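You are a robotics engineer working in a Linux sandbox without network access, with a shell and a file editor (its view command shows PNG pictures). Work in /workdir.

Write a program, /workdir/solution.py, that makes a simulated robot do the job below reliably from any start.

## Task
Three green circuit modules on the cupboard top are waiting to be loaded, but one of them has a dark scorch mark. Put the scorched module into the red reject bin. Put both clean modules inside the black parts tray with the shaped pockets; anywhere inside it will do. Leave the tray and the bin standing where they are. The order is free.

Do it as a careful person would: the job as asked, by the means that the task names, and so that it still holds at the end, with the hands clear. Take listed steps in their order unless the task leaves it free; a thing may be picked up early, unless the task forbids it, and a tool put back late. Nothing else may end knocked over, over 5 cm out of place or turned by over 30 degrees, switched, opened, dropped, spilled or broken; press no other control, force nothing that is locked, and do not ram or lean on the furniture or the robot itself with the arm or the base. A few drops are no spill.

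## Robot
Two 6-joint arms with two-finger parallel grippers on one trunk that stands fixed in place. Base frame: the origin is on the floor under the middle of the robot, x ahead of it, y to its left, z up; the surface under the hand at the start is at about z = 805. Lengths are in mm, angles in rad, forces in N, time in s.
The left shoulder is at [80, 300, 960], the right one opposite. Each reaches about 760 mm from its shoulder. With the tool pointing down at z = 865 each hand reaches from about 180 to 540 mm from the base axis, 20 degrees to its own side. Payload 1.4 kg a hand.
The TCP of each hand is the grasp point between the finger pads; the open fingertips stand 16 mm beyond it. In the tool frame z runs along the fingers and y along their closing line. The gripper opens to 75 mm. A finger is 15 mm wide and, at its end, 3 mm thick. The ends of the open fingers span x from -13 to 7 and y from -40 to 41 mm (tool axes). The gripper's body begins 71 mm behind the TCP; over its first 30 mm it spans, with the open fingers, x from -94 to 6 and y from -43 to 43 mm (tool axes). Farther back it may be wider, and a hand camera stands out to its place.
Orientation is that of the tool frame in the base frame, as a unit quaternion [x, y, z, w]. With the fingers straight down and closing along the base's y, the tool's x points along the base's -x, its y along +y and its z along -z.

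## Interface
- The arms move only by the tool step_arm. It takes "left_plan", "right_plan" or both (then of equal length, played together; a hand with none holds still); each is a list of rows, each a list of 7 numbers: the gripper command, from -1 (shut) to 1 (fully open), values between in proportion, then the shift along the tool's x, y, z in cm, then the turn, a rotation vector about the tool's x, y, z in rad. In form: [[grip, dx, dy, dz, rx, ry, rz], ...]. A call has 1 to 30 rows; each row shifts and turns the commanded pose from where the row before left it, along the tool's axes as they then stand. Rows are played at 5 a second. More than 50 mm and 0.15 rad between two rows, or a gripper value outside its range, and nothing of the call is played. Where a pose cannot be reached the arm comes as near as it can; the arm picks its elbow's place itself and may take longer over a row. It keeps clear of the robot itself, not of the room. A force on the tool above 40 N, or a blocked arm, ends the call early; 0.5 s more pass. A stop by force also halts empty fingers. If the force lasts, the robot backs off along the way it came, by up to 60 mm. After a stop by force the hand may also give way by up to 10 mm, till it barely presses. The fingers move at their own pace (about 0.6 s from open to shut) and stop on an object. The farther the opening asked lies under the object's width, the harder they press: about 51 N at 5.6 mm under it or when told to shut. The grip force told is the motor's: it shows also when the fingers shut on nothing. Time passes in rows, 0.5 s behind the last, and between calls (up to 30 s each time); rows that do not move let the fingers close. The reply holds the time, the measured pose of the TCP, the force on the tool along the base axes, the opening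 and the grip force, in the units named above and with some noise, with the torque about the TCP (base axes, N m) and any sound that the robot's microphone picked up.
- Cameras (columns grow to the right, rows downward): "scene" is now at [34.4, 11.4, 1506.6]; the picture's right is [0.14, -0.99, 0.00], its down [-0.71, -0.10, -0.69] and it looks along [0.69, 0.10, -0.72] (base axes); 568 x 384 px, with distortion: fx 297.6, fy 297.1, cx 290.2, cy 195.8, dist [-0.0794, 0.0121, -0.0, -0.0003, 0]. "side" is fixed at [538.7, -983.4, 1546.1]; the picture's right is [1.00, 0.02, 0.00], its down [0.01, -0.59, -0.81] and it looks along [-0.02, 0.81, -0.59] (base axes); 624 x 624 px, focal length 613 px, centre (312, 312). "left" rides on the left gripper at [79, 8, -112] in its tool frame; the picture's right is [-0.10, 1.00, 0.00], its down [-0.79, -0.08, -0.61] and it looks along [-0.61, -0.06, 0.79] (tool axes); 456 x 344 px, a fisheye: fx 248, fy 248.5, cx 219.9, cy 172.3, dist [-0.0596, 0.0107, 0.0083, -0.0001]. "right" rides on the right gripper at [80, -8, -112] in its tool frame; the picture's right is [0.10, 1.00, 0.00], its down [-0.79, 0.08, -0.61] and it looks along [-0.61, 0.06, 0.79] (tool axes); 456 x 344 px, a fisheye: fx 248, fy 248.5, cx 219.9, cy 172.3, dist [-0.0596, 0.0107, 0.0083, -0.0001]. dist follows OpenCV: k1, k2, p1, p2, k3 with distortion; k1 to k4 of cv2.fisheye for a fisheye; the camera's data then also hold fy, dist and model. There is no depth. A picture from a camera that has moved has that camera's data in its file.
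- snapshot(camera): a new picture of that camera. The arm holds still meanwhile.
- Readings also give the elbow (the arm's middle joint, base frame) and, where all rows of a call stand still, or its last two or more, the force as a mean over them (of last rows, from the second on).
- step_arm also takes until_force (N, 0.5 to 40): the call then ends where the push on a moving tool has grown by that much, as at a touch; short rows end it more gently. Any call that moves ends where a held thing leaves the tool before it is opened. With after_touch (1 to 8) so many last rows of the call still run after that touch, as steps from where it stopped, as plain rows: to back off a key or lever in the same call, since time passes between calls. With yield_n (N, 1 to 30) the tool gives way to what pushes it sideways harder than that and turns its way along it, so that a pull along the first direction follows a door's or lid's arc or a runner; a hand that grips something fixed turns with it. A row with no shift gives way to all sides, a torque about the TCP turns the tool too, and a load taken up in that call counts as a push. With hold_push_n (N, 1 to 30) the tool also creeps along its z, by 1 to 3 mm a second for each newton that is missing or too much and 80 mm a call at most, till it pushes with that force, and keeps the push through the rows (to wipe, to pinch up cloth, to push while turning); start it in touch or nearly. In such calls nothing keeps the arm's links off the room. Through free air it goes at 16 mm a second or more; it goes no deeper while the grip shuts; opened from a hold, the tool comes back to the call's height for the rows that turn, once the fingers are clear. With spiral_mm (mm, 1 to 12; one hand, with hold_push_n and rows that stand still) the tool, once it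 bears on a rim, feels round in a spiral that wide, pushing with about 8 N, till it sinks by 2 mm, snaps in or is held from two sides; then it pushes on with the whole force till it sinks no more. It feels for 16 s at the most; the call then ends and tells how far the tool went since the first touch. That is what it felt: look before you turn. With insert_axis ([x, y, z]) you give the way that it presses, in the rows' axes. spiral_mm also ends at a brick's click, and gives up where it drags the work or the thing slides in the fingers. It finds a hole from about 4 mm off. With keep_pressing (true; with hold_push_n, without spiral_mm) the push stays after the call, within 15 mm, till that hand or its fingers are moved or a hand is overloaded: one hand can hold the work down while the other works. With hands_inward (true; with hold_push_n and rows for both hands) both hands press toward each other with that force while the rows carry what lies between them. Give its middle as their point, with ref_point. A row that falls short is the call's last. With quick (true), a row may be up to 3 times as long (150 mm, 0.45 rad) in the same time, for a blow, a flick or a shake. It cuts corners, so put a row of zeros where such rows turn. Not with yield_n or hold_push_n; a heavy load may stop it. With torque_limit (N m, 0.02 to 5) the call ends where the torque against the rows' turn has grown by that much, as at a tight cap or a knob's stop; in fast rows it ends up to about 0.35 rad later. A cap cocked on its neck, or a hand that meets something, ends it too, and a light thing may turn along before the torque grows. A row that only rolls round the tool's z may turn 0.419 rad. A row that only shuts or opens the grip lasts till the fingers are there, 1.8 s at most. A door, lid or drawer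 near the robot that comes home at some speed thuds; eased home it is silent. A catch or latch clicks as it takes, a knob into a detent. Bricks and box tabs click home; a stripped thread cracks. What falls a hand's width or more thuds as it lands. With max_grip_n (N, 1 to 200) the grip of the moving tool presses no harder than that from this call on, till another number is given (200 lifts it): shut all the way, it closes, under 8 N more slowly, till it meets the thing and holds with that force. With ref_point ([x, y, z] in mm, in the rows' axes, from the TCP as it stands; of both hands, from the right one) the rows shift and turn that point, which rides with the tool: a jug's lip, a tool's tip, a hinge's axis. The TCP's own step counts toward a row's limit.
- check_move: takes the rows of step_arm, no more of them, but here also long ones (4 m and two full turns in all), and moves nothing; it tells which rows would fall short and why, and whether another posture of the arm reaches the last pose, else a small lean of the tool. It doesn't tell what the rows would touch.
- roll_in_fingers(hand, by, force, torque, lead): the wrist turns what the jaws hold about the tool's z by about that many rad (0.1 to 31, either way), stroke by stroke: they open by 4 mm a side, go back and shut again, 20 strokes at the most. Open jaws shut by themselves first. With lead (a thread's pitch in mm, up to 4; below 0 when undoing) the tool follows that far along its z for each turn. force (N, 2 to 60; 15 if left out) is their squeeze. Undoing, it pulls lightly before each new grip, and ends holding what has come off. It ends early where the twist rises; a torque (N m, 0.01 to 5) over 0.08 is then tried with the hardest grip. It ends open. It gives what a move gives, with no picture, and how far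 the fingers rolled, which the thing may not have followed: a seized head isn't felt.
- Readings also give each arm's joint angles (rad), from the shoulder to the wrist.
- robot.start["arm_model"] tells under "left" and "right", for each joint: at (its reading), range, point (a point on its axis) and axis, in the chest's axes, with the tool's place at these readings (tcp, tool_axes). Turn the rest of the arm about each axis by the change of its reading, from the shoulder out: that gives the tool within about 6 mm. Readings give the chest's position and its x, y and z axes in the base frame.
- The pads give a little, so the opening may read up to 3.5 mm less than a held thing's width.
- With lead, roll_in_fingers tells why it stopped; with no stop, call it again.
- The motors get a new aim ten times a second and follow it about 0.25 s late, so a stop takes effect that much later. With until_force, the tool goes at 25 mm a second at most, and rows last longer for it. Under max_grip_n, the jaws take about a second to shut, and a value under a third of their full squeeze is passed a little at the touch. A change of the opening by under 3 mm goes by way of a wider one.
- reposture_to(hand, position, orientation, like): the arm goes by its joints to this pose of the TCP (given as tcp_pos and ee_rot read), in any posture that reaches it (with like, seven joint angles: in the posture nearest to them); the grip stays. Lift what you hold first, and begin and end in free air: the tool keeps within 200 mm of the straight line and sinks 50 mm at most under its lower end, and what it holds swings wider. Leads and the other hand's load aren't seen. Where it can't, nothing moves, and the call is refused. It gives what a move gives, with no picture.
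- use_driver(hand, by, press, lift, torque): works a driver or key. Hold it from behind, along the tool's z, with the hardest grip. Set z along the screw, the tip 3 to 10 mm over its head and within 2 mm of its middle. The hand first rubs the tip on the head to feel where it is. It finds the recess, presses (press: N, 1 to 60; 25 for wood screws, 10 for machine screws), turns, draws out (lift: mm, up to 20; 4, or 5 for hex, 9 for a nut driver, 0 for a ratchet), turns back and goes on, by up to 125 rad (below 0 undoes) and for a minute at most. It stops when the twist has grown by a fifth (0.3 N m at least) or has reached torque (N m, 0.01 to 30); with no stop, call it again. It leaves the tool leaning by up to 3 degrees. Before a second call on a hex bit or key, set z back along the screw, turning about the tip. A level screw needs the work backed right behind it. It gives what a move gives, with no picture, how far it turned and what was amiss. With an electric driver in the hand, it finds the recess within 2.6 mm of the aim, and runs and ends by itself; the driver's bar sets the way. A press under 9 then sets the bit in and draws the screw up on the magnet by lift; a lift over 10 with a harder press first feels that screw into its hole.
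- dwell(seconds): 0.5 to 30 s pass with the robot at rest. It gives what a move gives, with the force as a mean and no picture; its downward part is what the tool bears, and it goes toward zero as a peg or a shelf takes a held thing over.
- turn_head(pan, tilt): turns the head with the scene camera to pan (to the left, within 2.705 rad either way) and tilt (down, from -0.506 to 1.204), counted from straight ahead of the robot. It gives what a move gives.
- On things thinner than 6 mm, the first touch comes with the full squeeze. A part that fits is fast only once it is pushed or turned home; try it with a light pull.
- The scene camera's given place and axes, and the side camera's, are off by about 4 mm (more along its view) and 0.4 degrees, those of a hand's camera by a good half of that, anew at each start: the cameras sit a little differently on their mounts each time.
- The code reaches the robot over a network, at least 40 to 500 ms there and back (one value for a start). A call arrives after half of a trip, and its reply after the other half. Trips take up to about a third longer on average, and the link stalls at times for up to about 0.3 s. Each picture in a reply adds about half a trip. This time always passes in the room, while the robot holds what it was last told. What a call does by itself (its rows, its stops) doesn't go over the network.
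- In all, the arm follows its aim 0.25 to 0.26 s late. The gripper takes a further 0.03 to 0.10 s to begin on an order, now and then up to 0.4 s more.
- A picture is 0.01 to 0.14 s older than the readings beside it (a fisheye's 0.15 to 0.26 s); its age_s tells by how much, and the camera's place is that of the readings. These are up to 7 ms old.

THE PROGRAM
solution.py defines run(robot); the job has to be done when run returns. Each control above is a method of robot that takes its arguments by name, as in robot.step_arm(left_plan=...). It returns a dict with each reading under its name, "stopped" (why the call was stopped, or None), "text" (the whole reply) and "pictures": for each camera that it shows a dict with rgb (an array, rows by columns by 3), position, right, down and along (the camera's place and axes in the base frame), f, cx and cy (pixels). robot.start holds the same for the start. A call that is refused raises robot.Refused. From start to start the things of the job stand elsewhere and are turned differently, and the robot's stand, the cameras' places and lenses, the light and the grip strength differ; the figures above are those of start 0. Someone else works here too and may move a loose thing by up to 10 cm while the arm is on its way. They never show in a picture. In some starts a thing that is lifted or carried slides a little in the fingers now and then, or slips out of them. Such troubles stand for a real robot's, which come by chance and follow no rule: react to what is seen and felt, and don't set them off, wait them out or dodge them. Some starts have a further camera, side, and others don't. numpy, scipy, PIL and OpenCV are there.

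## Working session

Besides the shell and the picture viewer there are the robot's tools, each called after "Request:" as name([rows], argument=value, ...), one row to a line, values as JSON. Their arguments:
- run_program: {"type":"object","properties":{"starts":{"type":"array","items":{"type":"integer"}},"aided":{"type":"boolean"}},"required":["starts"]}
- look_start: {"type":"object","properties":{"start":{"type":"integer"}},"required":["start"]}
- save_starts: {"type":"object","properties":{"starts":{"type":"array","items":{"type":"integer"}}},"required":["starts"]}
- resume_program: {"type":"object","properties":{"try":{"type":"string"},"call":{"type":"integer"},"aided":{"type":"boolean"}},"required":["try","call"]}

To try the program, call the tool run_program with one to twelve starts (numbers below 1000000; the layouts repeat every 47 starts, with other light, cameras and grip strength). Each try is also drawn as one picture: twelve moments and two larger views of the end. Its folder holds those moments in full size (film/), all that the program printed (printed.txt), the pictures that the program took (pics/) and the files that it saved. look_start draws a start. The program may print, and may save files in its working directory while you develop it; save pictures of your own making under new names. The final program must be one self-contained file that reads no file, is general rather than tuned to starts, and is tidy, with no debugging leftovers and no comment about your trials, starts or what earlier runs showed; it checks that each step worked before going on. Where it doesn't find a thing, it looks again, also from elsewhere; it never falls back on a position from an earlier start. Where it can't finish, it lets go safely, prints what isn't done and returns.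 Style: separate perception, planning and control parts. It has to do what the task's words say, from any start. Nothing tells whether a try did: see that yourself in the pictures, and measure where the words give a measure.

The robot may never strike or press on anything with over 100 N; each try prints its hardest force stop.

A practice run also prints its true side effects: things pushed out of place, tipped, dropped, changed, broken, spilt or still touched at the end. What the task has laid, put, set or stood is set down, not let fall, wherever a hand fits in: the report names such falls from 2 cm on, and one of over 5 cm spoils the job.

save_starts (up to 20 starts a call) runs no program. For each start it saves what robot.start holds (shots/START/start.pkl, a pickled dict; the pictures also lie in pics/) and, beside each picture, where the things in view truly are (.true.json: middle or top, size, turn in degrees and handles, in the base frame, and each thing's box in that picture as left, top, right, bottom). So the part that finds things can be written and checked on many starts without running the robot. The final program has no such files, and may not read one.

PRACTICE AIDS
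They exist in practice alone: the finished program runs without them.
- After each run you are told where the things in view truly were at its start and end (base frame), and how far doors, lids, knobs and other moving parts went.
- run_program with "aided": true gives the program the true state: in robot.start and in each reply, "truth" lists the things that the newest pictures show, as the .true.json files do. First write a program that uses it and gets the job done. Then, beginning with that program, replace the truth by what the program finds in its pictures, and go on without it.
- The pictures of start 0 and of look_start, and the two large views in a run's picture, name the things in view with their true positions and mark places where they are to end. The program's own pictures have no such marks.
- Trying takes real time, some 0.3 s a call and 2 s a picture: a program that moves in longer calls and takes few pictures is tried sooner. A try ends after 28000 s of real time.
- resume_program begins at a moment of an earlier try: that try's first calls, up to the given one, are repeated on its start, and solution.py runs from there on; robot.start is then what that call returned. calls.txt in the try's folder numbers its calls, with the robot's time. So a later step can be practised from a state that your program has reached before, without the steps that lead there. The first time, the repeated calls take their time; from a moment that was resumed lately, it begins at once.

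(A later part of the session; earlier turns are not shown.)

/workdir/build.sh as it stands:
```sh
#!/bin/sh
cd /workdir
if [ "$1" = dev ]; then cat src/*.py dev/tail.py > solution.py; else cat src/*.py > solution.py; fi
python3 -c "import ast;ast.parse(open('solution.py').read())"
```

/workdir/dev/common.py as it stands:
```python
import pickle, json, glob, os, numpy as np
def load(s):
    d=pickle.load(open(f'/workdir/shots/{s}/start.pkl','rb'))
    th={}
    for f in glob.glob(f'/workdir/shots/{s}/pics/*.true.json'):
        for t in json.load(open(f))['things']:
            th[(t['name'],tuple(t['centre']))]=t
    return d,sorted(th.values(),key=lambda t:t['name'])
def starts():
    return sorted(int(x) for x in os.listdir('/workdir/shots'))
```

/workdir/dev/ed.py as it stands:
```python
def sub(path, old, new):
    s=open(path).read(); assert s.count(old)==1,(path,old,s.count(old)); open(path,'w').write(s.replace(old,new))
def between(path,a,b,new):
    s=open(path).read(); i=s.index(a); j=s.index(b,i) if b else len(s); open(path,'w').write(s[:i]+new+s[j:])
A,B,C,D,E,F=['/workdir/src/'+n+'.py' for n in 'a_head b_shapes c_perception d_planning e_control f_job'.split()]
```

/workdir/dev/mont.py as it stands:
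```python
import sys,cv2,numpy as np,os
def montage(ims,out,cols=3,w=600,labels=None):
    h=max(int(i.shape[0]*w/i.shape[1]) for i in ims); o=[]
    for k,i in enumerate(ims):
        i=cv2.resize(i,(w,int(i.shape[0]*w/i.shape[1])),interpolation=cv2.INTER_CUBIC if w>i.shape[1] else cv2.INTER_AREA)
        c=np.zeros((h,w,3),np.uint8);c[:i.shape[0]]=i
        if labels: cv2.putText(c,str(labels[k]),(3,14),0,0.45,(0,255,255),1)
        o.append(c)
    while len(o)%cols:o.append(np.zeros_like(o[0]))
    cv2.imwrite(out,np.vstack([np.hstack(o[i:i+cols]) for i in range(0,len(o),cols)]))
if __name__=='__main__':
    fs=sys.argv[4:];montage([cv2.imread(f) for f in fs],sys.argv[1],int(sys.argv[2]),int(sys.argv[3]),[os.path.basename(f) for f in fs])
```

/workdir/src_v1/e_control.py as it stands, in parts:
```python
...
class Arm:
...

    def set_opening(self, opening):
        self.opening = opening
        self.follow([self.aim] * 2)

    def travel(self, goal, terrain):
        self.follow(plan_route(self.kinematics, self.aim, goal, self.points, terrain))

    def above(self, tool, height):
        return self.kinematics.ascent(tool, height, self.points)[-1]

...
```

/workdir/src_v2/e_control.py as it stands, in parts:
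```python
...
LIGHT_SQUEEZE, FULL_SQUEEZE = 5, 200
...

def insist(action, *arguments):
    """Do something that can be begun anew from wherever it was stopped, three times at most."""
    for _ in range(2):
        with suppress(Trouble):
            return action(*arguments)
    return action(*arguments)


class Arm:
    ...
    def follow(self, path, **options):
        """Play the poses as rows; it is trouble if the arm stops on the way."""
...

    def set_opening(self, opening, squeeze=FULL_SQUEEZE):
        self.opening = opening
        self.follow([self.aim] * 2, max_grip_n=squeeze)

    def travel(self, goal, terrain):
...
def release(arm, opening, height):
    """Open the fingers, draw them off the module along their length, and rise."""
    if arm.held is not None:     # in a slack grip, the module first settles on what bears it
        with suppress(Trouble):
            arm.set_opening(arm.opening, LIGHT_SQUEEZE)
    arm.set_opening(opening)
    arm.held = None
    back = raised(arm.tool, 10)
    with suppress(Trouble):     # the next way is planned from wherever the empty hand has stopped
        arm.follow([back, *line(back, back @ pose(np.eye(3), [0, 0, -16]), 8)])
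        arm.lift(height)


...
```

```bash
cd /workdir && cat dev/tail.py; cat dev/lg.sh dev/rg.sh; cat runs/055_start45/printed.txt; python3 dev/mont.py view/m45.png 3 456 runs/055_start45/pics/030_right.png runs/055_start45/pics/035_scene.png runs/055_start45/pics/037_right.png runs/055_start45/pics/056_right.png runs/055_start45/film/*61* ; ls runs/055_start45/film; ./build.sh dev
```

```text
# ---- DEV HOOKS ----
np.set_printoptions(precision=1,suppress=True,linewidth=200)
_log=open('log.txt','w');_R=[None];_n=[0]
def L(*a): print(f'[{_n[0]}]',*a,file=_log,flush=True)
def six(T): return np.r_[T[:3,3],np.degrees(to_vector(T[:3,:3]))]
def xyy(T): return np.r_[T[:3,3],np.degrees(yaw_of(T))]
def gname(g):
    i=GRASPS.index(g);k=np.searchsorted([7,14,18,22,29,36,38,44,50],i,'right')
    return f"{'pinch pinch2 pinchM pinchE endA endB deep tabA tabB tabE'.split()[k]}{np.degrees(np.arcsin(g.tool[2,0]*np.sign(g.tool[2,2]))):+.0f}"
def _truth(near,name='module'):
    if 'truth' not in _R[0].start: return None
    th=[]
    for c in ('scene',)+(('side',) if 'side' in _R[0].start['pictures'] else ()): th+=_R[0].snapshot(camera=c)['truth']
    th=[t for t in th if name in t['name']]
    if not th: return None
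    t=min(th,key=lambda t:np.linalg.norm(np.array(t['centre'])-near));return t['centre'],t['yaw'],t['tilt'],t['foot_top_z']
def hook(owner,name,after):
    f=owner[name] if isinstance(owner,dict) else getattr(owner,name)
    def g(*a,**k):
        try: r=f(*a,**k)
        except Trouble as e: L('TROUBLE in',name,e);raise
        after(r,*a,**k);return r
    if isinstance(owner,dict): owner[name]=g
    else: setattr(owner,name,g)
G=globals()
def _al(r,view,start,slack,*a,**k):
    if view.fisheye and len(a)<3: L('  align',f'm{r.match:.2f} s{r.seen:.2f}',six(inverse(start)@r.pose))
hook(G,'align_module',_al)
hook(G,'sight',lambda r,arm,*a,**k:L('sight shift',arm.kinematics.shift,'skew',six(arm.kinematics.skew)[3:]))
hook(G,'check_hold',lambda r,arm,*a:L('hold slid',r,'w',arm.width))
hook(Arm,'settle',lambda r,arm,t,*a:L('  settle err',arm.tool[:3,3]-t[:3,3],'ang %.1f'%np.degrees(gap(arm.tool,t)[1]),'lead',arm.aim[:3,3]-t[:3,3],'res %.0f'%arm.kinematics.reserve(arm.aim)))
def _fo(r,arm,path,**k):
    if 'out of reach' in arm.reading['text']: L('REACH',arm.reading['text'][:200].replace('\n',' '))
    L('    move',len(path),arm.tool[:3,3],'lag',arm.tool[:3,3]-arm.aim[:3,3],'F',arm.reading[arm.name+'_contact_force'],'w',arm.width)
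hook(Arm,'follow',_fo)
def _lo(r,arm,t,*a):
    P=arm.tool@arm.held;c=apply(P,[0,0,15])
    L('lower over',r,'pred',c,'yaw %.0f tilt %.0f low %.0f'%(np.degrees(yaw_of(P)),np.degrees(np.arccos(P[2,2])),apply(P,MODULE_POINTS)[:,2].min()),'true',_truth(c))
hook(Arm,'lower',_lo)
_J=[None]
hook(G,'bin_holds_module',lambda r,v,*a:(r or v.fisheye) and L('INBIN',r,v.fisheye))
hook(Job,'track_containers',lambda r,*a:r and L('CONTAINER MOVED'))
hook(G,'let_go',lambda r,*a:L('let go'))
hook(G,'pick',lambda r,*a:None)
hook(Job,'transfer',lambda r,*a:None)
hook(Job,'find_containers',lambda r,*a:L('containers %.2f %.2f'%(bin_in(r[2]).overlap(r[0]),tray_in(r[2]).overlap(r[1]))))
hook(G,'find_in_fingers',lambda r,v,t,h,s:L('  fingers m%.2f'%r.match,six(inverse(t)@r.pose@inverse(h))))
def _ps(st,*a):
    if st is None: L('PLAN none');return
    L('PLAN',type(st).__name__,st.hand,'S' if st.module.scorched else 'c',xyy(st.module.pose),'$%.0f'%st.cost,*((gname(st.grasp),None if st.stage is None else xyy(st.stage)) if isinstance(st,Transfer) else (st.shift,'hook' if st.hooked else 'press',(st.module.pose@st.tool)[2,:3]*100,apply(st.tool,[0,0,16]))))
hook(G,'plan_step',_ps)
def _sv(r,job,*a):
    _J[0]=job;s=job.scene;L('SURVEY bin',xyy(s.bin),'tray',xyy(s.tray))
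    for k,ms in (('wait',s.waiting),('load',s.loaded)):
        for m in ms:L('  ',k,xyy(m.pose),f'm{m.match:.2f} s{m.seen:.2f} sh{m.shade:.2f} t{np.degrees(np.arccos(min(1,m.pose[2,2]))):.0f}')
hook(Job,'survey',_sv)
class _Count:
    def __init__(s,r): s._r=r
    def __getattr__(s,n):
        f=getattr(s._r,n)
        if n in('start','Refused'): return f
        def g(**k):
            _n[0]+=1
            try: r=f(**k)
            except s._r.Refused as e: L('REFUSED',n,e);raise
            for l in r.get('text','').split('\n'):
                if 'sound' in l or 'heard' in l: L('SOUND',l)
            return r
        return g
_run=run
def run(robot):
    _R[0]=_Count(robot);_run(_R[0])
#!/bin/sh
for r in "$@"; do echo "== $r"; grep -E "PLAN|TROUBLE|lower over|INBIN|MOVED|SOUND|REFUSED|let go|REACH" $r/log.txt | grep -v "in pick the module is not\|in transfer the\|INBIN True False" | sed -E 's/ +/ /g; s/\[ /[/g; s/([0-9])\.[0-9]?([] ,])/\1\2/g; s/PLAN (Transfer )?//; s/the module is //' | cut -c1-150; done
#!/bin/sh
awk -v a=$2 -v b=$3 '{n=substr($1,2)+0} n>=a&&n<=b' /workdir/runs/$1/log.txt | sed -E 's/ +/ /g; s/\[ /[/g' | cut -c1-130
All three modules are sorted.
00_0s.png
01_13s.png
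02_37s.png
03_61s.png
04_82s.png
05_98s.png
06_115s.png
07_133s.png
08_162s.png
09_181s.png
10_213s.png
11_229s.png
```

Request:
run_program(starts=[45], aided=true)

```text
start 45: the program ran to its end; ended at 250 s after 173 calls; force stops 0; side effects: none; picture: runs/056_start45/film.png
truly, at the start (base frame, mm): scorched control module middle [426.0, -207.0, 820.0], turned 89.0 degrees; red reject bin middle [784.0, -318.0, 867.0], turned -180.0 degrees; control module middle [442.0, -90.0, 820.0], turned 105.0 degrees; high parts tray middle [559.0, 273.0, 847.0], turned 61.0 degrees; control module middle [639.0, -85.0, 820.0], turned 79.0 degrees
truly, at the end (base frame, mm): scorched control module middle [792.0, -299.0, 824.0], turned -161.0 degrees; red reject bin middle [782.0, -316.0, 867.0], turned 180.0 degrees; control module middle [510.0, 354.0, 886.0], turned 110.0 degrees; high parts tray middle [559.0, 273.0, 847.0], turned 61.0 degrees; control module middle [490.0, 207.0, 886.0], turned -161.0 degrees
truly, parts that move: right stock cupboard door turns from 0 (shut) to 88 (open) degrees: 0 at the start, 0 to 0 on the way, 0 at the end
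Looking again: the module is not where it was seen.
All three modules are sorted.
```

```bash
cd /workdir && ./build.sh; sh dev/lg.sh runs/056_start45; grep -n "lower over" runs/056_start45/log.txt | head -1; sh dev/rg.sh 056_start45 30 64
```

```text
== runs/056_start45
[8] right S [425 -206 805 88] $98 pinchE-12 None
[11] TROUBLE in sight not where it was seen
[14] let go
[18] left c [441 -90 805 104] $9 pinch2+24 None
[47] lower over -5.936647956319007 pred [507 349 880] yaw 110 tilt 1 low 865 true ([509, 353, 886], 110, 1, [871, 902])
[55] right S [492 -209 805 87] $101 pinchE-25 None
[88] lower over 20.595954542878417 pred [773 -293 915] yaw -140 tilt 87 low 850 true ([741, -297, 874], -98, 77, [809, 939])
[95] INBIN True True
[99] right c [637 -84 805 79] $43 pinch2-12 [410 -24 805 111]
[128] lower over -2.4634557286051404 pred [412 -24 819] yaw 111 tilt 0 low 804 true ([422, -25, 822], 110, 2, [805, 839])
[136] left c [419 -25 805 109] $9 pinch2+12 None
[165] lower over -5.06148900668677 pred [491 203 881] yaw -160 tilt 1 low 866 true ([490, 203, 886], -161, 1, [870, 902])
[173] none
56:[47] lower over -5.936647956319007 pred [507.2 349.6 880.6] yaw 110 tilt 1 low 865 true ([509.0, 353.0, 886.0], 110.0, 1, [871.0, 902.0])
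[30] move 4 [401.1 -112.3 832.7] lag [1.5 -2.1 15.3] F [3.7, -3.4, 6.2] w 22.1
[31] move 2 [401.2 -112.8 833.1] lag [1.6 -2.6 15.7] F [1.6, -1.5, 4.4] w 15.7
[32] move 3 [396.6 -107.7 840.2] lag [-3. 2.5 -4.2] F [-4.3, 5.3, -2.4] w 15.7
[33] move 2 [396.6 -106.7 862. ] lag [-3. 3.5 -10.4] F [-7.8, 9.2, -3.9] w 15.7
[35] fingers m0.79 [0.5 -0.2 0.1 -0.3 1. 0.1]
[35] hold slid 1.4360501491050073 w 15.7
[36] move 26 [464.8 325.9 927.8] lag [-3.4 -0.1 -7.1] F [8.0, 0.6, 1.3] w 15.7
[40] fingers m0.82 [0.2 -0. -0.1 0. 0.1 -0.2]
[40] hold slid 0.7036730515786047 w 15.7
[41] move 4 [467.5 326.5 911.7] lag [-2.5 0.5 0.1] F [1.6, -0.4, -0.3] w 15.7
[42] move 2 [468.4 326.6 903.1] lag [-1.9 0.9 3.2] F [2.0, 0.3, 1.5] w 15.7
[43] move 2 [468.5 326.5 894.5] lag [-1.7 1.1 6.6] F [-0.9, 0.0, 2.6] w 15.7
[44] move 2 [468.5 326.5 894. ] lag [-1.6 1.3 18.1] F [4.3, 0.9, 9.8] w 15.7
[45] move 1 [468.6 325.8 894.2] lag [-1.5 0.6 12.2] F [1.0, 0.6, 4.9] w 15.7
[47] lower over -5.936647956319007 pred [507.2 349.6 880.6] yaw 110 tilt 1 low 865 true ([509.0, 353.0, 886.0], 110.0, 1, [871.0, 
[48] move 2 [468.9 325.8 893.8] lag [-1.2 0.6 11.8] F [2.8, -0.3, 6.1] w 16.0
[49] move 2 [468.5 325.6 894.4] lag [-1.6 0.4 12.4] F [1.1, 0.4, 1.4] w 29.1
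[50] move 4 [463.4 331.6 910.5] lag [-2.8 -0.2 -8.5] F [0.2, -0.9, -2.6] w 29.1
[51] move 3 [464.9 332.6 956.7] lag [-1.3 0.8 -7.3] F [-6.3, -3.1, -3.2] w 29.1
[52] move 15 [195.9 512.8 1065.2] lag [0.6 0.1 -1.2] F [1.5, -0.5, -0.9] w 29.1
[55] containers 0.94 0.92
[55] SURVEY bin [784.6 -317.2 805. -179.4] tray [562.2 270. 805. 60.7]
[55] wait [637.3 -84.8 805. 79.7] m0.90 s1.00 sh0.91 t0
[55] wait [492.2 -209.3 805. 87.4] m0.85 s1.00 sh0.26 t0
[55] load [510.3 353.4 866.9 109.7] m0.85 s1.00 sh0.90 t1
[55] PLAN Transfer right S [492.2 -209.3 805. 87.4] $101 pinchE-25 None
[56] move 17 [443.8 -244.6 897.1] lag [-2.3 -1.2 1.6] F [-6.2, 1.0, -0.1] w 46.1
[58] align m0.79 s0.96 [3.5 -5. 2.1 -9.5 -1.2 3. ]
[58] align m0.79 s0.96 [-3. -5. 2.1 -9.6 -0.7 -3. ]
[58] sight shift [8.8 0.4 6.2] skew [7.4 -1.2 6.7]
[59] move 4 [445.5 -242.3 859.7] lag [-0.6 1. -2.9] F [5.7, -1.5, -1.6] w 46.1
[61] align m0.85 s0.92 [-2.7 -4.2 3.8 1.9 0.2 -0.2]
[61] sight shift [3.1 3. 0.5] skew [5.8 -1. 5.7]
[62] move 2 [446. -242.6 844.8] lag [-0.6 1.3 2.4] F [-3.3, 1.5, 1.7] w 46.1
[63] move 1 [445.6 -242.6 840.8] lag [-1.1 1.9 1.8] F [-3.2, -0.1, 0.6] w 46.1
[63] settle err [-0.5 0.7 0.3] ang 0.1 lead [0.6 -1.1 -1.5] res 64
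```

View /workdir/view/m45.png

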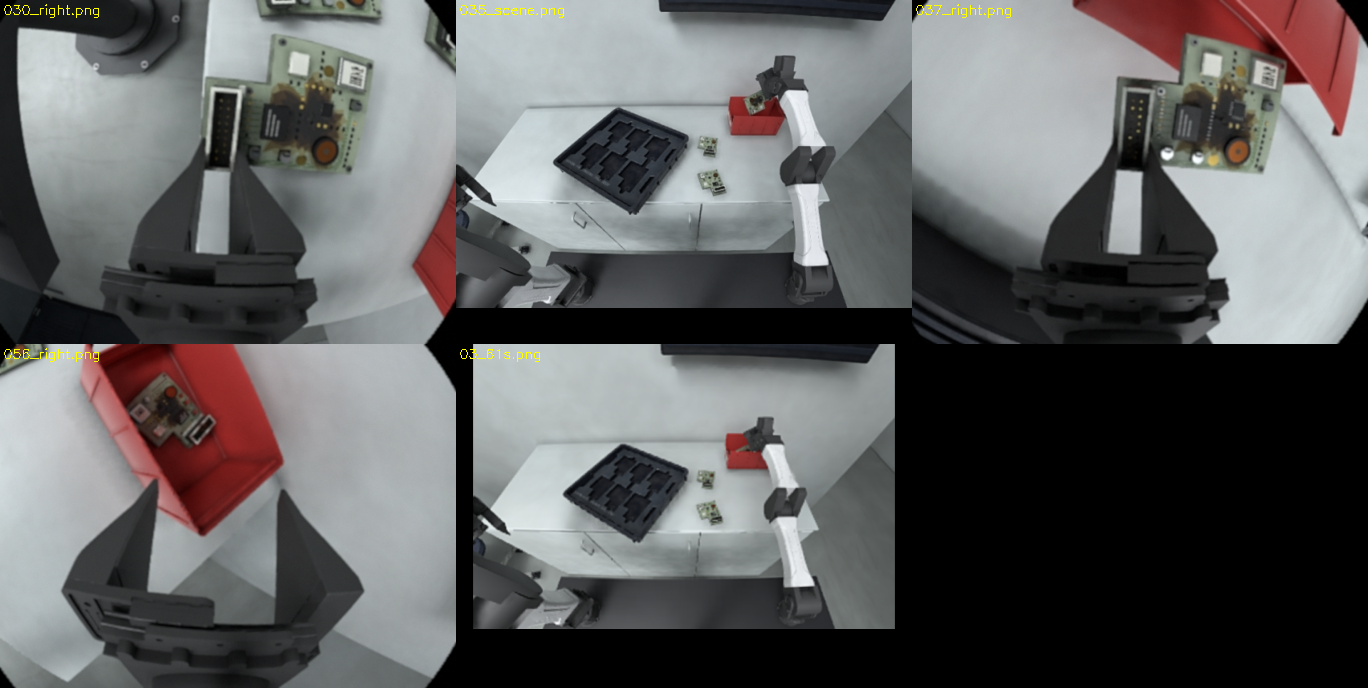

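```bash
cd /workdir && sh dev/rg.sh 056_start45 66 96; cat dev/t30.py | head -60
```

```text
[66] move 2 [445.6 -243.8 842. ] lag [-0.8 1.2 1.8] F [-2.5, 1.9, 0.4] w 21.8
[67] move 4 [448.1 -243.8 837.8] lag [1.7 1.2 12.6] F [-1.0, -0.2, 5.0] w 22.0
[68] move 2 [447.9 -243.1 838. ] lag [1.5 1.9 12.8] F [-0.7, -1.1, 6.1] w 15.4
[69] move 3 [441.1 -243.6 843.3] lag [-5.3 1.4 -8.9] F [0.8, 0.1, -3.4] w 15.4
[70] move 2 [442.6 -243.7 871.9] lag [-3.8 1.3 -8.3] F [0.1, 0.5, -3.9] w 15.4
[72] fingers m0.81 [-1.1 0.2 3.6 0.1 -1. -0.4]
[72] hold slid 4.945915299572064 w 15.4
[74] move 33 [735.5 -319.3 1044.9] lag [-1.7 -1.3 -17.6] F [13.4, -0.2, 2.3] w 15.4
[78] fingers m0.75 [-2. 0.1 0.2 -0.1 0.5 0.1]
[78] hold slid 2.102767410749408 w 15.4
[79] move 4 [740.8 -318.1 1043. ] lag [-2.4 -0.9 3.1] F [-12.7, -1.3, -3.4] w 15.4
[80] move 4 [744.6 -318.5 1012.5] lag [-2.8 -1.4 -4.5] F [-11.6, -0.5, -4.7] w 15.4
[81] move 4 [748.6 -317.7 980.4] lag [-1.7 -0.8 -13.5] F [12.2, -0.4, 0.0] w 15.4
[82] move 4 [754.1 -317.8 975.3] lag [0.5 -0.7 4.5] F [-11.8, 0.8, -3.9] w 15.4
[83] move 4 [755.9 -317.5 952.6] lag [1.2 -0.3 5.1] F [0.5, -1.2, 0.5] w 15.4
[84] move 2 [757.1 -317.6 951.8] lag [2.1 -0.2 16. ] F [4.9, -0.2, 3.2] w 15.4
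[85] move 2 [759.7 -318.2 950.6] lag [4.5 -0.6 26.6] F [3.0, -0.4, 4.4] w 15.3
[86] move 1 [763.5 -318.1 969. ] lag [8.3 -0.5 30.4] F [-12.3, -0.5, -0.8] w 15.3
[88] lower over 20.595954542878417 pred [773.9 -293.2 915.8] yaw -140 tilt 87 low 850 true ([741.0, -297.0, 874.0], -98.0, 77, [80
[89] move 2 [759.8 -318.1 952.3] lag [4.6 -0.5 13.7] F [9.3, -0.1, 3.0] w 15.7
[90] move 2 [759.4 -319.5 954. ] lag [4.2 -1.9 15.4] F [-7.6, -0.5, -1.0] w 29.0
[91] move 3 [744.1 -319.7 956.9] lag [-1.1 -0.8 -14.5] F [15.6, -0.5, 1.5] w 29.0
[92] move 10 [731.5 -320.3 1144.3] lag [4.2 -1.4 -14.5] F [7.6, -1.2, 2.1] w 29.0
[93] move 29 [699.9 -359.5 1038.4] lag [0.1 0.3 5.7] F [-13.8, 3.3, -4.1] w 74.5
[95] INBIN True True
[96] move 22 [203.1 -514. 1074.4] lag [2.8 -2.3 3.8] F [2.3, -1.1, 2.5] w 74.5
from lib import *
import sys
from multiprocessing import Pool
arms={'left':Kinematics(1),'right':Kinematics(-1)}
def one(s):
    sc=true_scene(load(s)[1]);m=[m for m in sc.waiting if m.scorched][0];sc.waiting=[m]
    o=f'{s} bin {sc.bin[0,3]:.0f},{sc.bin[1,3]:.0f},{np.degrees(yaw_of(sc.bin)):.0f}'
    for i in range(4):
        st=Planner(arms,sc,m,Counter()).transfer()
        if not np.isfinite(st.cost): return o+' none'
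        o+=f' > {st.hand[0]} {gname(st.grasp)} ${st.cost:.0f}'
        if st.stage is None: break
        m.pose=st.stage
    ter=sc.terrain(m);g=st.grasp
    c,T=place_in_bin(arms[st.hand],g,inverse(g.tool),sc,ter,10);P=inverse(sc.bin)@T@inverse(g.tool)
    pts=apply(P,MODULE_POINTS);low=pts[pts[:,2].argmin()]
    return o+f' | ${c:.0f} sp{ter.headroom(T,hand_points(g.parting),8):.0f} t{np.degrees(np.arccos(P[2,2])):.0f} side {T[2,1]:.2f} y {apply(P,MODULE_MIDDLE)[1]:.0f} drop {apply(P,[0,0,15])[2]-19:.0f}'
if __name__=='__main__':
    with Pool(4) as p:
        for o in p.imap(one,[int(a) for a in sys.argv[1:]] or range(34)): print(o,flush=True)
```

```bash
cd /workdir && cat > dev/probe.py <<'E'
def run(robot):
    s=robot.start
    print(s['right_tcp_pos'],s['right_width'],s['right_contact_force'],s.get('stopped'))
    for c in ('scene','side','right'):
        for t in robot.snapshot(camera=c)['truth']:
            if 'scorched' in t['name']: print(c,t['centre'],t['yaw'],t['tilt'],t['foot_top_z'])
E
cp dev/probe.py solution.py
```

```text
(no output)
```

Request:
resume_program(try="055_start45", call=39, aided=true)

```text
start 45: the program ran to its end; ended at 63 s after 3 calls; force stops 0; side effects: mod is still touched; picture: runs/057_start45/film.png
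truly, at the start (base frame, mm): scorched control module middle [426.0, -207.0, 820.0], turned 89.0 degrees; red reject bin middle [784.0, -318.0, 867.0], turned -180.0 degrees; control module middle [442.0, -90.0, 820.0], turned 105.0 degrees; high parts tray middle [559.0, 273.0, 847.0], turned 61.0 degrees; control module middle [639.0, -85.0, 820.0], turned 79.0 degrees
truly, at the end (base frame, mm): scorched control module middle [750.0, -304.0, 873.0], turned -122.0 degrees; red reject bin middle [784.0, -318.0, 867.0], turned 180.0 degrees; control module middle [442.0, -90.0, 820.0], turned 105.0 degrees; high parts tray middle [559.0, 273.0, 847.0], turned 61.0 degrees; control module middle [639.0, -85.0, 820.0], turned 79.0 degrees
truly, parts that move: right stock cupboard door turns from 0 (shut) to 88 (open) degrees: 0 at the start, 0 to 0 on the way, 0 at the end
[770.7, -327.5, 966.1] 15.4 [-13.7, -0.2, 0.2] None
scene [750.0, -304.0, 873.0] -122.0 68 [809.0, 938.0]
side [750.0, -304.0, 873.0] -122.0 68 [809.0, 938.0]
right [750.0, -304.0, 873.0] -122.0 69 [809.0, 938.0]
```

Request:
resume_program(try="055_start45", call=40, aided=true)

```text
start 45: the program ran to its end; ended at 64 s after 3 calls; force stops 1, the hardest at 40 N; side effects: mod is still touched; picture: runs/058_start45/film.png
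truly, at the start (base frame, mm): scorched control module middle [426.0, -207.0, 820.0], turned 89.0 degrees; red reject bin middle [784.0, -318.0, 867.0], turned -180.0 degrees; control module middle [442.0, -90.0, 820.0], turned 105.0 degrees; high parts tray middle [559.0, 273.0, 847.0], turned 61.0 degrees; control module middle [639.0, -85.0, 820.0], turned 79.0 degrees
truly, at the end (base frame, mm): scorched control module middle [753.0, -306.0, 874.0], turned -122.0 degrees; red reject bin middle [784.0, -318.0, 867.0], turned 180.0 degrees; control module middle [442.0, -90.0, 820.0], turned 105.0 degrees; high parts tray middle [559.0, 273.0, 847.0], turned 61.0 degrees; control module middle [639.0, -85.0, 820.0], turned 79.0 degrees
[769.5, -330.1, 943.1] 15.5 [8.0, 0.4, -0.5] stopped in row 2 (right hand): the force on the tool passed its limit at 40 N (the readings are from after the stop); the commanded pose is now the measured one
scene [753.0, -306.0, 874.0] -122.0 69 [809.0, 939.0]
side [753.0, -306.0, 874.0] -122.0 69 [809.0, 938.0]
right [753.0, -306.0, 874.0] -122.0 69 [809.0, 938.0]
```

Request:
resume_program(try="055_start45", call=41, aided=true)

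```text
start 45: the program ran to its end; ended at 65 s after 3 calls; force stops 1, the hardest at 40 N; side effects: scorched control module was let fall 5 cm into its place; picture: runs/059_start45/film.png
truly, at the start (base frame, mm): scorched control module middle [426.0, -207.0, 820.0], turned 89.0 degrees; red reject bin middle [784.0, -318.0, 867.0], turned -180.0 degrees; control module middle [442.0, -90.0, 820.0], turned 105.0 degrees; high parts tray middle [559.0, 273.0, 847.0], turned 61.0 degrees; control module middle [639.0, -85.0, 820.0], turned 79.0 degrees
truly, at the end (base frame, mm): scorched control module middle [795.0, -321.0, 824.0], turned -164.0 degrees; red reject bin middle [784.0, -318.0, 867.0], turned -180.0 degrees; control module middle [442.0, -90.0, 820.0], turned 105.0 degrees; high parts tray middle [559.0, 273.0, 847.0], turned 61.0 degrees; control module middle [639.0, -85.0, 820.0], turned 79.0 degrees
[770.5, -330.0, 951.1] 28.5 [10.1, 0.4, 1.1] None
scene [795.0, -321.0, 824.0] -164.0 0 [809.0, 839.0]
side [795.0, -321.0, 824.0] -164.0 0 [809.0, 839.0]
right [795.0, -321.0, 824.0] -164.0 0 [809.0, 839.0]
```

```bash
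cd /workdir && ./build.sh; ls runs | tail -5
```

```text
055_start45
056_start45
057_start45
058_start45
059_start45
```

Request:
save_starts(starts=[34,35,36,37,38,39,40,41,42,43,44,45])

```text
shots/34: start.pkl, pics/000_scene.true.json, pics/000_right.true.json, pics/000_left.true.json, pics/000_side.true.json
shots/35: start.pkl, pics/000_scene.true.json, pics/000_right.true.json, pics/000_left.true.json, pics/000_side.true.json
shots/36: start.pkl, pics/000_scene.true.json, pics/000_right.true.json, pics/000_left.true.json, pics/000_side.true.json
shots/37: start.pkl, pics/000_scene.true.json, pics/000_right.true.json, pics/000_left.true.json, pics/000_side.true.json
shots/38: start.pkl, pics/000_scene.true.json, pics/000_right.true.json, pics/000_left.true.json, pics/000_side.true.json
shots/39: start.pkl, pics/000_scene.true.json, pics/000_right.true.json, pics/000_left.true.json, pics/000_side.true.json
shots/40: start.pkl, pics/000_scene.true.json, pics/000_right.true.json, pics/000_left.true.json, pics/000_side.true.json
shots/41: start.pkl, pics/000_scene.true.json, pics/000_right.true.json, pics/000_left.true.json, pics/000_side.true.json
shots/42: start.pkl, pics/000_scene.true.json, pics/000_right.true.json, pics/000_left.true.json, pics/000_side.true.json
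shots/43: start.pkl, pics/000_scene.true.json, pics/000_right.true.json, pics/000_left.true.json, pics/000_side.true.json
shots/44: start.pkl, pics/000_scene.true.json, pics/000_right.true.json, pics/000_left.true.json, pics/000_side.true.json
shots/45: start.pkl, pics/000_scene.true.json, pics/000_right.true.json, pics/000_left.true.json, pics/000_side.true.json
```

```bash
cd /workdir/dev && nproc && cat lib.py | head -40 && time python3 t30.py $(seq 0 45)
```

```text
2
import glob
exec(''.join(open(f).read() for f in sorted(glob.glob('/workdir/src/*.py'))))
np.set_printoptions(precision=2,suppress=True,linewidth=200)
from common import load,starts
def tpose(t): return standing(t['centre'][0],t['centre'][1],805,np.radians(t['yaw']))
def wrap(a,m=360): return (a+m/2)%m-m/2
import json,pickle
def six(T): return np.r_[T[:3,3],np.degrees(to_vector(T[:3,:3]))]
def picture(f):
    d=json.load(open(f[:-4]+'.json'));d['rgb']=cv2.imread(f)[:,:,::-1];return d
def handview(pic,hand,width,start):
    d=load(start)[0];T0=pose(Rotation.from_quat(d[hand+'_ee_rot']).as_matrix(),d[hand+'_tcp_pos'])
    v=View(pic);T=v.pose@inverse(View(d['pictures'][hand]).pose)@T0
    v.hide([apply(T,s) for s in [finger_outline(width,-1),finger_outline(width,1),box_corners((-94, 9, -60, 60, -130, -64))]],5);return v,T
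def overlay(v,frames,boxes=MODULE_BOXES):
    im=v.rgb.copy();im[v.free==0]*=[.6,.6,1];im=cv2.resize(im.astype(np.uint8)[:,:,::-1],None,fx=2,fy=2)
    for F in frames:
        for b in boxes:
            cv2.polylines(im,[((v.project(apply(F,prism(rectangle(*b[:4]),b[5])))+.5)*2-.5).round().astype(np.int32)],True,(255,0,255),1)
    return im
def true_scene(th):
    ms=[Module(tpose(t),1,1,0.3 if 'scorched' in t['name'] else 1,'scorched' in t['name']) for t in th if 'module' in t['name']]
    B=tpose(th[3]);T=tpose(th[2])
    ground=np.concatenate([apply(m.pose,MODULE_POINTS) for m in ms]+[apply(B,box_corners(BIN_BOTTOM)),apply(T,.8*box_corners(TRAY_BODY))])
    return Scene(B,T,ms,[],ground)
def gname(g):
    i=GRASPS.index(g);k=np.searchsorted([7,14,18,22,29,36,38,44,50],i,'right')
    return f"{'pinch pinch2 pinchM pinchE endA endB deep tabA tabB tabE'.split()[k]}{np.degrees(np.arcsin(g.tool[2,0]*np.sign(g.tool[2,2]))):+.0f}"
0 bin 698,-438,-21 > r pinchM+0 $19 | $14 sp13 t45 side -0.06 y -8 drop 29
1 bin 676,-305,-96 > r pinch2+12 $12 | $10 sp13 t25 side -0.41 y -36 drop 26
2 bin 738,-220,177 > r pinchE+0 $33 | $22 sp11 t57 side -0.15 y 8 drop 37
3 bin 806,-152,-29 > r pinch+0 $63 > r pinch2+12 $41 | $39 sp13 t61 side -0.23 y -59 drop 41
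4 bin 802,-375,25 > r deep+0 $113 | $47 sp6 t69 side -0.12 y 8 drop 47
5 bin 778,-421,135 > r endA+0 $78 | $25 sp13 t64 side 0.15 y 25 drop 48
6 bin 716,-147,72 > r pinch2+0 $23 | $22 sp17 t46 side -0.39 y 35 drop 43
7 bin 662,-183,156 > r pinch+12 $13 | $11 sp36 t27 side 0.43 y 37 drop 28
8 bin 761,-318,-3 > r pinchE-25 $57 | $41 sp9 t76 side -0.45 y -13 drop 51
9 bin 627,-319,14 > r pinch2+12 $6 | $5 sp13 t12 side -0.07 y 32 drop 12
10 bin 713,-316,103 > r pinchM+12 $29 | $23 sp15 t38 side -0.45 y 32 drop 40
11 bin 630,-145,4 > r pinch2+12 $8 | $6 sp15 t16 side -0.03 y 24 drop 13
12 bin 695,-226,-168 > r pinchM-12 $20 | $14 sp19 t55 side 0.00 y -32 drop 29
13 bin 716,-123,9 > r pinchE+0 $29 | $18 sp12 t55 side -0.14 y -26 drop 36
14 bin 775,-77,-152 > r pinch+0 $112 > l endA+0 $88 | $35 sp12 t73 side -0.45 y -56 drop 56
15 bin 549,-469,-88 > r pinch+12 $5 | $3 sp18 t6 side 0.10 y -14 drop 7
16 bin 636,-318,23 > r pinch2+12 $8 | $6 sp15 t16 side -0.03 y 28 drop 13
17 bin 680,-501,-108 > r pinch2+0 $24 | $24 sp18 t45 side -0.44 y -43 drop 44
18 bin 682,-294,177 > r pinch+0 $35 > r pinch2+0 $12 | $12 sp13 t36 side -0.06 y -14 drop 26
19 bin 806,-372,-170 > r deep-12 $107 | $34 sp9 t79 side -0.07 y -47 drop 46
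20 bin 646,-470,-161 > r pinch2+24 $12 | $7 sp13 t16 side -0.26 y -36 drop 18
21 bin 660,-184,3 > r pinch2+0 $10 | $10 sp13 t31 side 0.00 y 2 drop 20
22 bin 678,-174,-161 > r pinch2+0 $14 | $14 sp13 t40 side -0.12 y -28 drop 30
23 bin 763,-243,121 > r endA+24 $70 > r pinch2+12 $31 | $30 sp13 t44 side -0.38 y 15 drop 42
24 bin 613,-379,127 > r pinch+24 $11 | $4 sp17 t8 side 0.11 y 30 drop 10
25 bin 661,-200,-2 > r pinch2+12 $9 | $8 sp14 t21 side -0.05 y -0 drop 17
26 bin 634,-415,-49 > r pinch2+0 $7 | $6 sp13 t18 side 0.04 y -19 drop 13
27 bin 747,-351,-26 > r pinchM+12 $40 | $34 sp19 t62 side -0.23 y -58 drop 42
28 bin 677,-400,65 > r pinch+0 $26 | $22 sp13 t32 side 0.48 y 40 drop 34
29 bin 743,-362,86 > r pinchE+12 $50 | $31 sp14 t43 side -0.40 y 43 drop 42
30 bin 759,-178,-160 > r endA+0 $71 | $18 sp14 t61 side -0.00 y -31 drop 41
31 bin 745,-290,12 > r pinchE+0 $40 | $26 sp13 t58 side -0.27 y 23 drop 43
32 bin 702,-40,92 > r pinch2+0 $32 | $32 sp12 t50 side -0.45 y 33 drop 47
33 bin 683,-329,-40 > r pinch2+0 $10 | $9 sp13 t31 side 0.00 y -15 drop 20
34 bin 689,-343,-178 > r pinch2+0 $14 | $14 sp13 t39 side -0.10 y -31 drop 29
35 bin 708,-339,-105 > r pinch2+12 $16 | $15 sp36 t33 side -0.45 y -38 drop 36
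36 bin 703,-99,130 > r pinch2-12 $34 | $31 sp14 t61 side -0.27 y 15 drop 43
37 bin 691,-270,98 > r pinch+12 $14 | $13 sp31 t28 side 0.45 y 36 drop 30
38 bin 593,-353,-120 > r pinch2+0 $8 | $8 sp13 t17 side -0.13 y -33 drop 18
39 bin 815,-226,173 > r pinch2+34 $154 > r deep-12 $120 | $54 sp5 t79 side 0.07 y 37 drop 46
40 bin 620,-98,80 > r pinch+24 $23 | $14 sp12 t30 side 0.43 y 27 drop 32
41 bin 757,-306,-84 > r pinchE-25 $33 | $17 sp13 t74 side 0.08 y -25 drop 32
42 bin 789,-43,95 > r deep-12 $96 | $30 sp11 t78 side 0.14 y 48 drop 48
43 bin 621,-167,-9 > r pinch2+0 $7 | $6 sp18 t21 side 0.00 y -18 drop 14
44 bin 738,-333,63 > r pinch2+0 $24 | $24 sp16 t48 side -0.45 y 35 drop 45
45 bin 784,-318,-180 > r pinchE-12 $97 | $85 sp1 t72 side -0.45 y -22 drop 51
real	3m16.099s
user	5m58.441s
sys	0m18.929s
```

```bash
cd /workdir && cat > dev/probe2.py <<'E'
import numpy as np
from scipy.spatial.transform import Rotation
def show(robot,s):
    t=[t for t in robot.snapshot(camera='side')['truth'] if 'scorched' in t['name']]
    print(s['right_tcp_pos'],s['right_width'],s['right_contact_force'],np.round(s['right_joint angles'],3),(s.get('stopped') or '')[:20],[(t['centre'],t['tilt'],t['foot_top_z']) for t in t])
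def run(robot):
    s=robot.start;show(robot,s)
    d=Rotation.from_quat(s['right_ee_rot']).as_matrix().T@[0,0,-1.0]
    show(robot,robot.step_arm(right_plan=[[-1,*d,0,0,0],[-1,0,0,0,0,0,0]],max_grip_n=5))
    for i in range(4): show(robot,robot.dwell(seconds=0.5))
    show(robot,robot.step_arm(right_plan=[[2*28.6/75-1,0,0,0,0,0,0]]*2,max_grip_n=200))
    for i in range(4): show(robot,robot.dwell(seconds=0.5))
E
cp dev/probe2.py solution.py
```

```text
(no output)
```

Request:
resume_program(try="055_start45", call=40, aided=true)

```text
start 45: the program ran to its end; ended at 76 s after 21 calls; force stops 1, the hardest at 40 N; side effects: bin reject is still touched; picture: runs/061_start45/film.png
truly, at the start (base frame, mm): scorched control module middle [426.0, -207.0, 820.0], turned 89.0 degrees; red reject bin middle [784.0, -318.0, 867.0], turned -180.0 degrees; control module middle [442.0, -90.0, 820.0], turned 105.0 degrees; high parts tray middle [559.0, 273.0, 847.0], turned 61.0 degrees; control module middle [639.0, -85.0, 820.0], turned 79.0 degrees
truly, at the end (base frame, mm): scorched control module middle [796.0, -315.0, 824.0], turned -166.0 degrees; red reject bin middle [784.0, -318.0, 867.0], turned 180.0 degrees; control module middle [442.0, -90.0, 820.0], turned 105.0 degrees; high parts tray middle [559.0, 273.0, 847.0], turned 61.0 degrees; control module middle [639.0, -85.0, 820.0], turned 79.0 degrees
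[769.5, -330.1, 943.1] 15.5 [8.0, 0.4, -0.5] [-0.003  1.192  0.     0.496  0.37   1.602 -0.539] stopped in row 2 (ri [([753.0, -306.0, 874.0], 69, [809.0, 939.0])]
[770.2, -330.3, 940.5] 15.6 [16.3, -0.4, 0.4] [-0.003  1.175  0.     0.546  0.326  1.602 -0.538]  [([759.0, -306.0, 874.0], 69, [809.0, 938.0])]
[772.8, -330.2, 949.1] 15.6 [14.6, -1.2, 2.0] [-0.003  1.166  0.     0.552  0.305  1.602 -0.538]  [([760.0, -306.0, 873.0], 68, [809.0, 938.0])]
[772.8, -330.2, 949.1] 15.6 [14.5, -0.3, 1.7] [-0.003  1.166  0.     0.552  0.305  1.602 -0.538]  [([760.0, -306.0, 873.0], 68, [809.0, 938.0])]
[772.8, -330.2, 949.1] 15.6 [14.7, 0.3, 1.6] [-0.003  1.166  0.     0.552  0.305  1.602 -0.538]  [([760.0, -306.0, 873.0], 68, [809.0, 938.0])]
[772.7, -330.2, 949.1] 15.6 [13.6, -0.6, 1.0] [-0.003  1.166  0.     0.553  0.305  1.602 -0.538]  [([760.0, -306.0, 873.0], 68, [809.0, 938.0])]
[773.6, -331.5, 948.9] 28.8 [10.4, -0.2, 0.5] [-0.005  1.164  0.     0.56   0.291  1.606 -0.539]  [([796.0, -315.0, 824.0], 0, [809.0, 839.0])]
[773.6, -331.5, 948.9] 28.8 [9.8, -0.1, 1.2] [-0.005  1.164  0.     0.56   0.291  1.606 -0.539]  [([796.0, -315.0, 824.0], 0, [809.0, 839.0])]
[773.6, -331.4, 948.9] 28.8 [9.1, -0.7, -0.1] [-0.005  1.164  0.     0.56   0.291  1.606 -0.539]  [([796.0, -315.0, 824.0], 0, [809.0, 839.0])]
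[773.5, -331.4, 948.9] 28.8 [9.9, -0.4, 1.2] [-0.005  1.164  0.     0.562  0.291  1.606 -0.539]  [([796.0, -315.0, 824.0], 0, [809.0, 839.0])]
[773.5, -331.4, 948.9] 28.8 [8.8, 0.0, 0.1] [-0.005  1.164  0.     0.562  0.291  1.606 -0.539]  [([796.0, -315.0, 824.0], 0, [809.0, 839.0])]
```

```bash
cd /workdir && ./build.sh
```

```text
(no output)
```

```bash
cd /workdir/dev && python3 - <<'E'
from ed import *
sub(E,'''def insist(action, *arguments):''','''def insist(action, *arguments, **options):''')
sub(E,'''            return action(*arguments)
    return action(*arguments)
''','''            return action(*arguments, **options)
    return action(*arguments, **options)
''')
sub(E,'''    def set_opening(self, opening, squeeze=FULL_SQUEEZE):
        self.opening = opening
        self.follow([self.aim] * 2, max_grip_n=squeeze)
''','''    def set_opening(self, opening):
        self.opening = opening
        self.follow([self.aim] * 2, max_grip_n=FULL_SQUEEZE)

    def slacken(self):
        """Keep the push and ease the grip, so that the module comes to rest on what bears it."""
        with suppress(Trouble):
            insist(self.follow, [self.aim] * 6, max_grip_n=LIGHT_SQUEEZE)
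''')
sub(E,'''    if arm.held is not None:     # in a slack grip, the module first settles on what bears it
        with suppress(Trouble):
            arm.set_opening(arm.opening, LIGHT_SQUEEZE)
''','''    if arm.held is not None:
        arm.slacken()
''')
E
cd .. && ./build.sh dev && grep -n "set_opening(" src/*.py
```

```text
src/e_control.py:110:    def set_opening(self, opening):
src/e_control.py:226:    arm.set_opening(grasp.width + 6)
src/e_control.py:229:    arm.set_opening(0)
src/e_control.py:231:        arm.set_opening(grasp.opening)
src/e_control.py:234:        arm.set_opening(0)
src/e_control.py:250:    arm.set_opening(opening)
src/e_control.py:261:        arm.set_opening(0)
```

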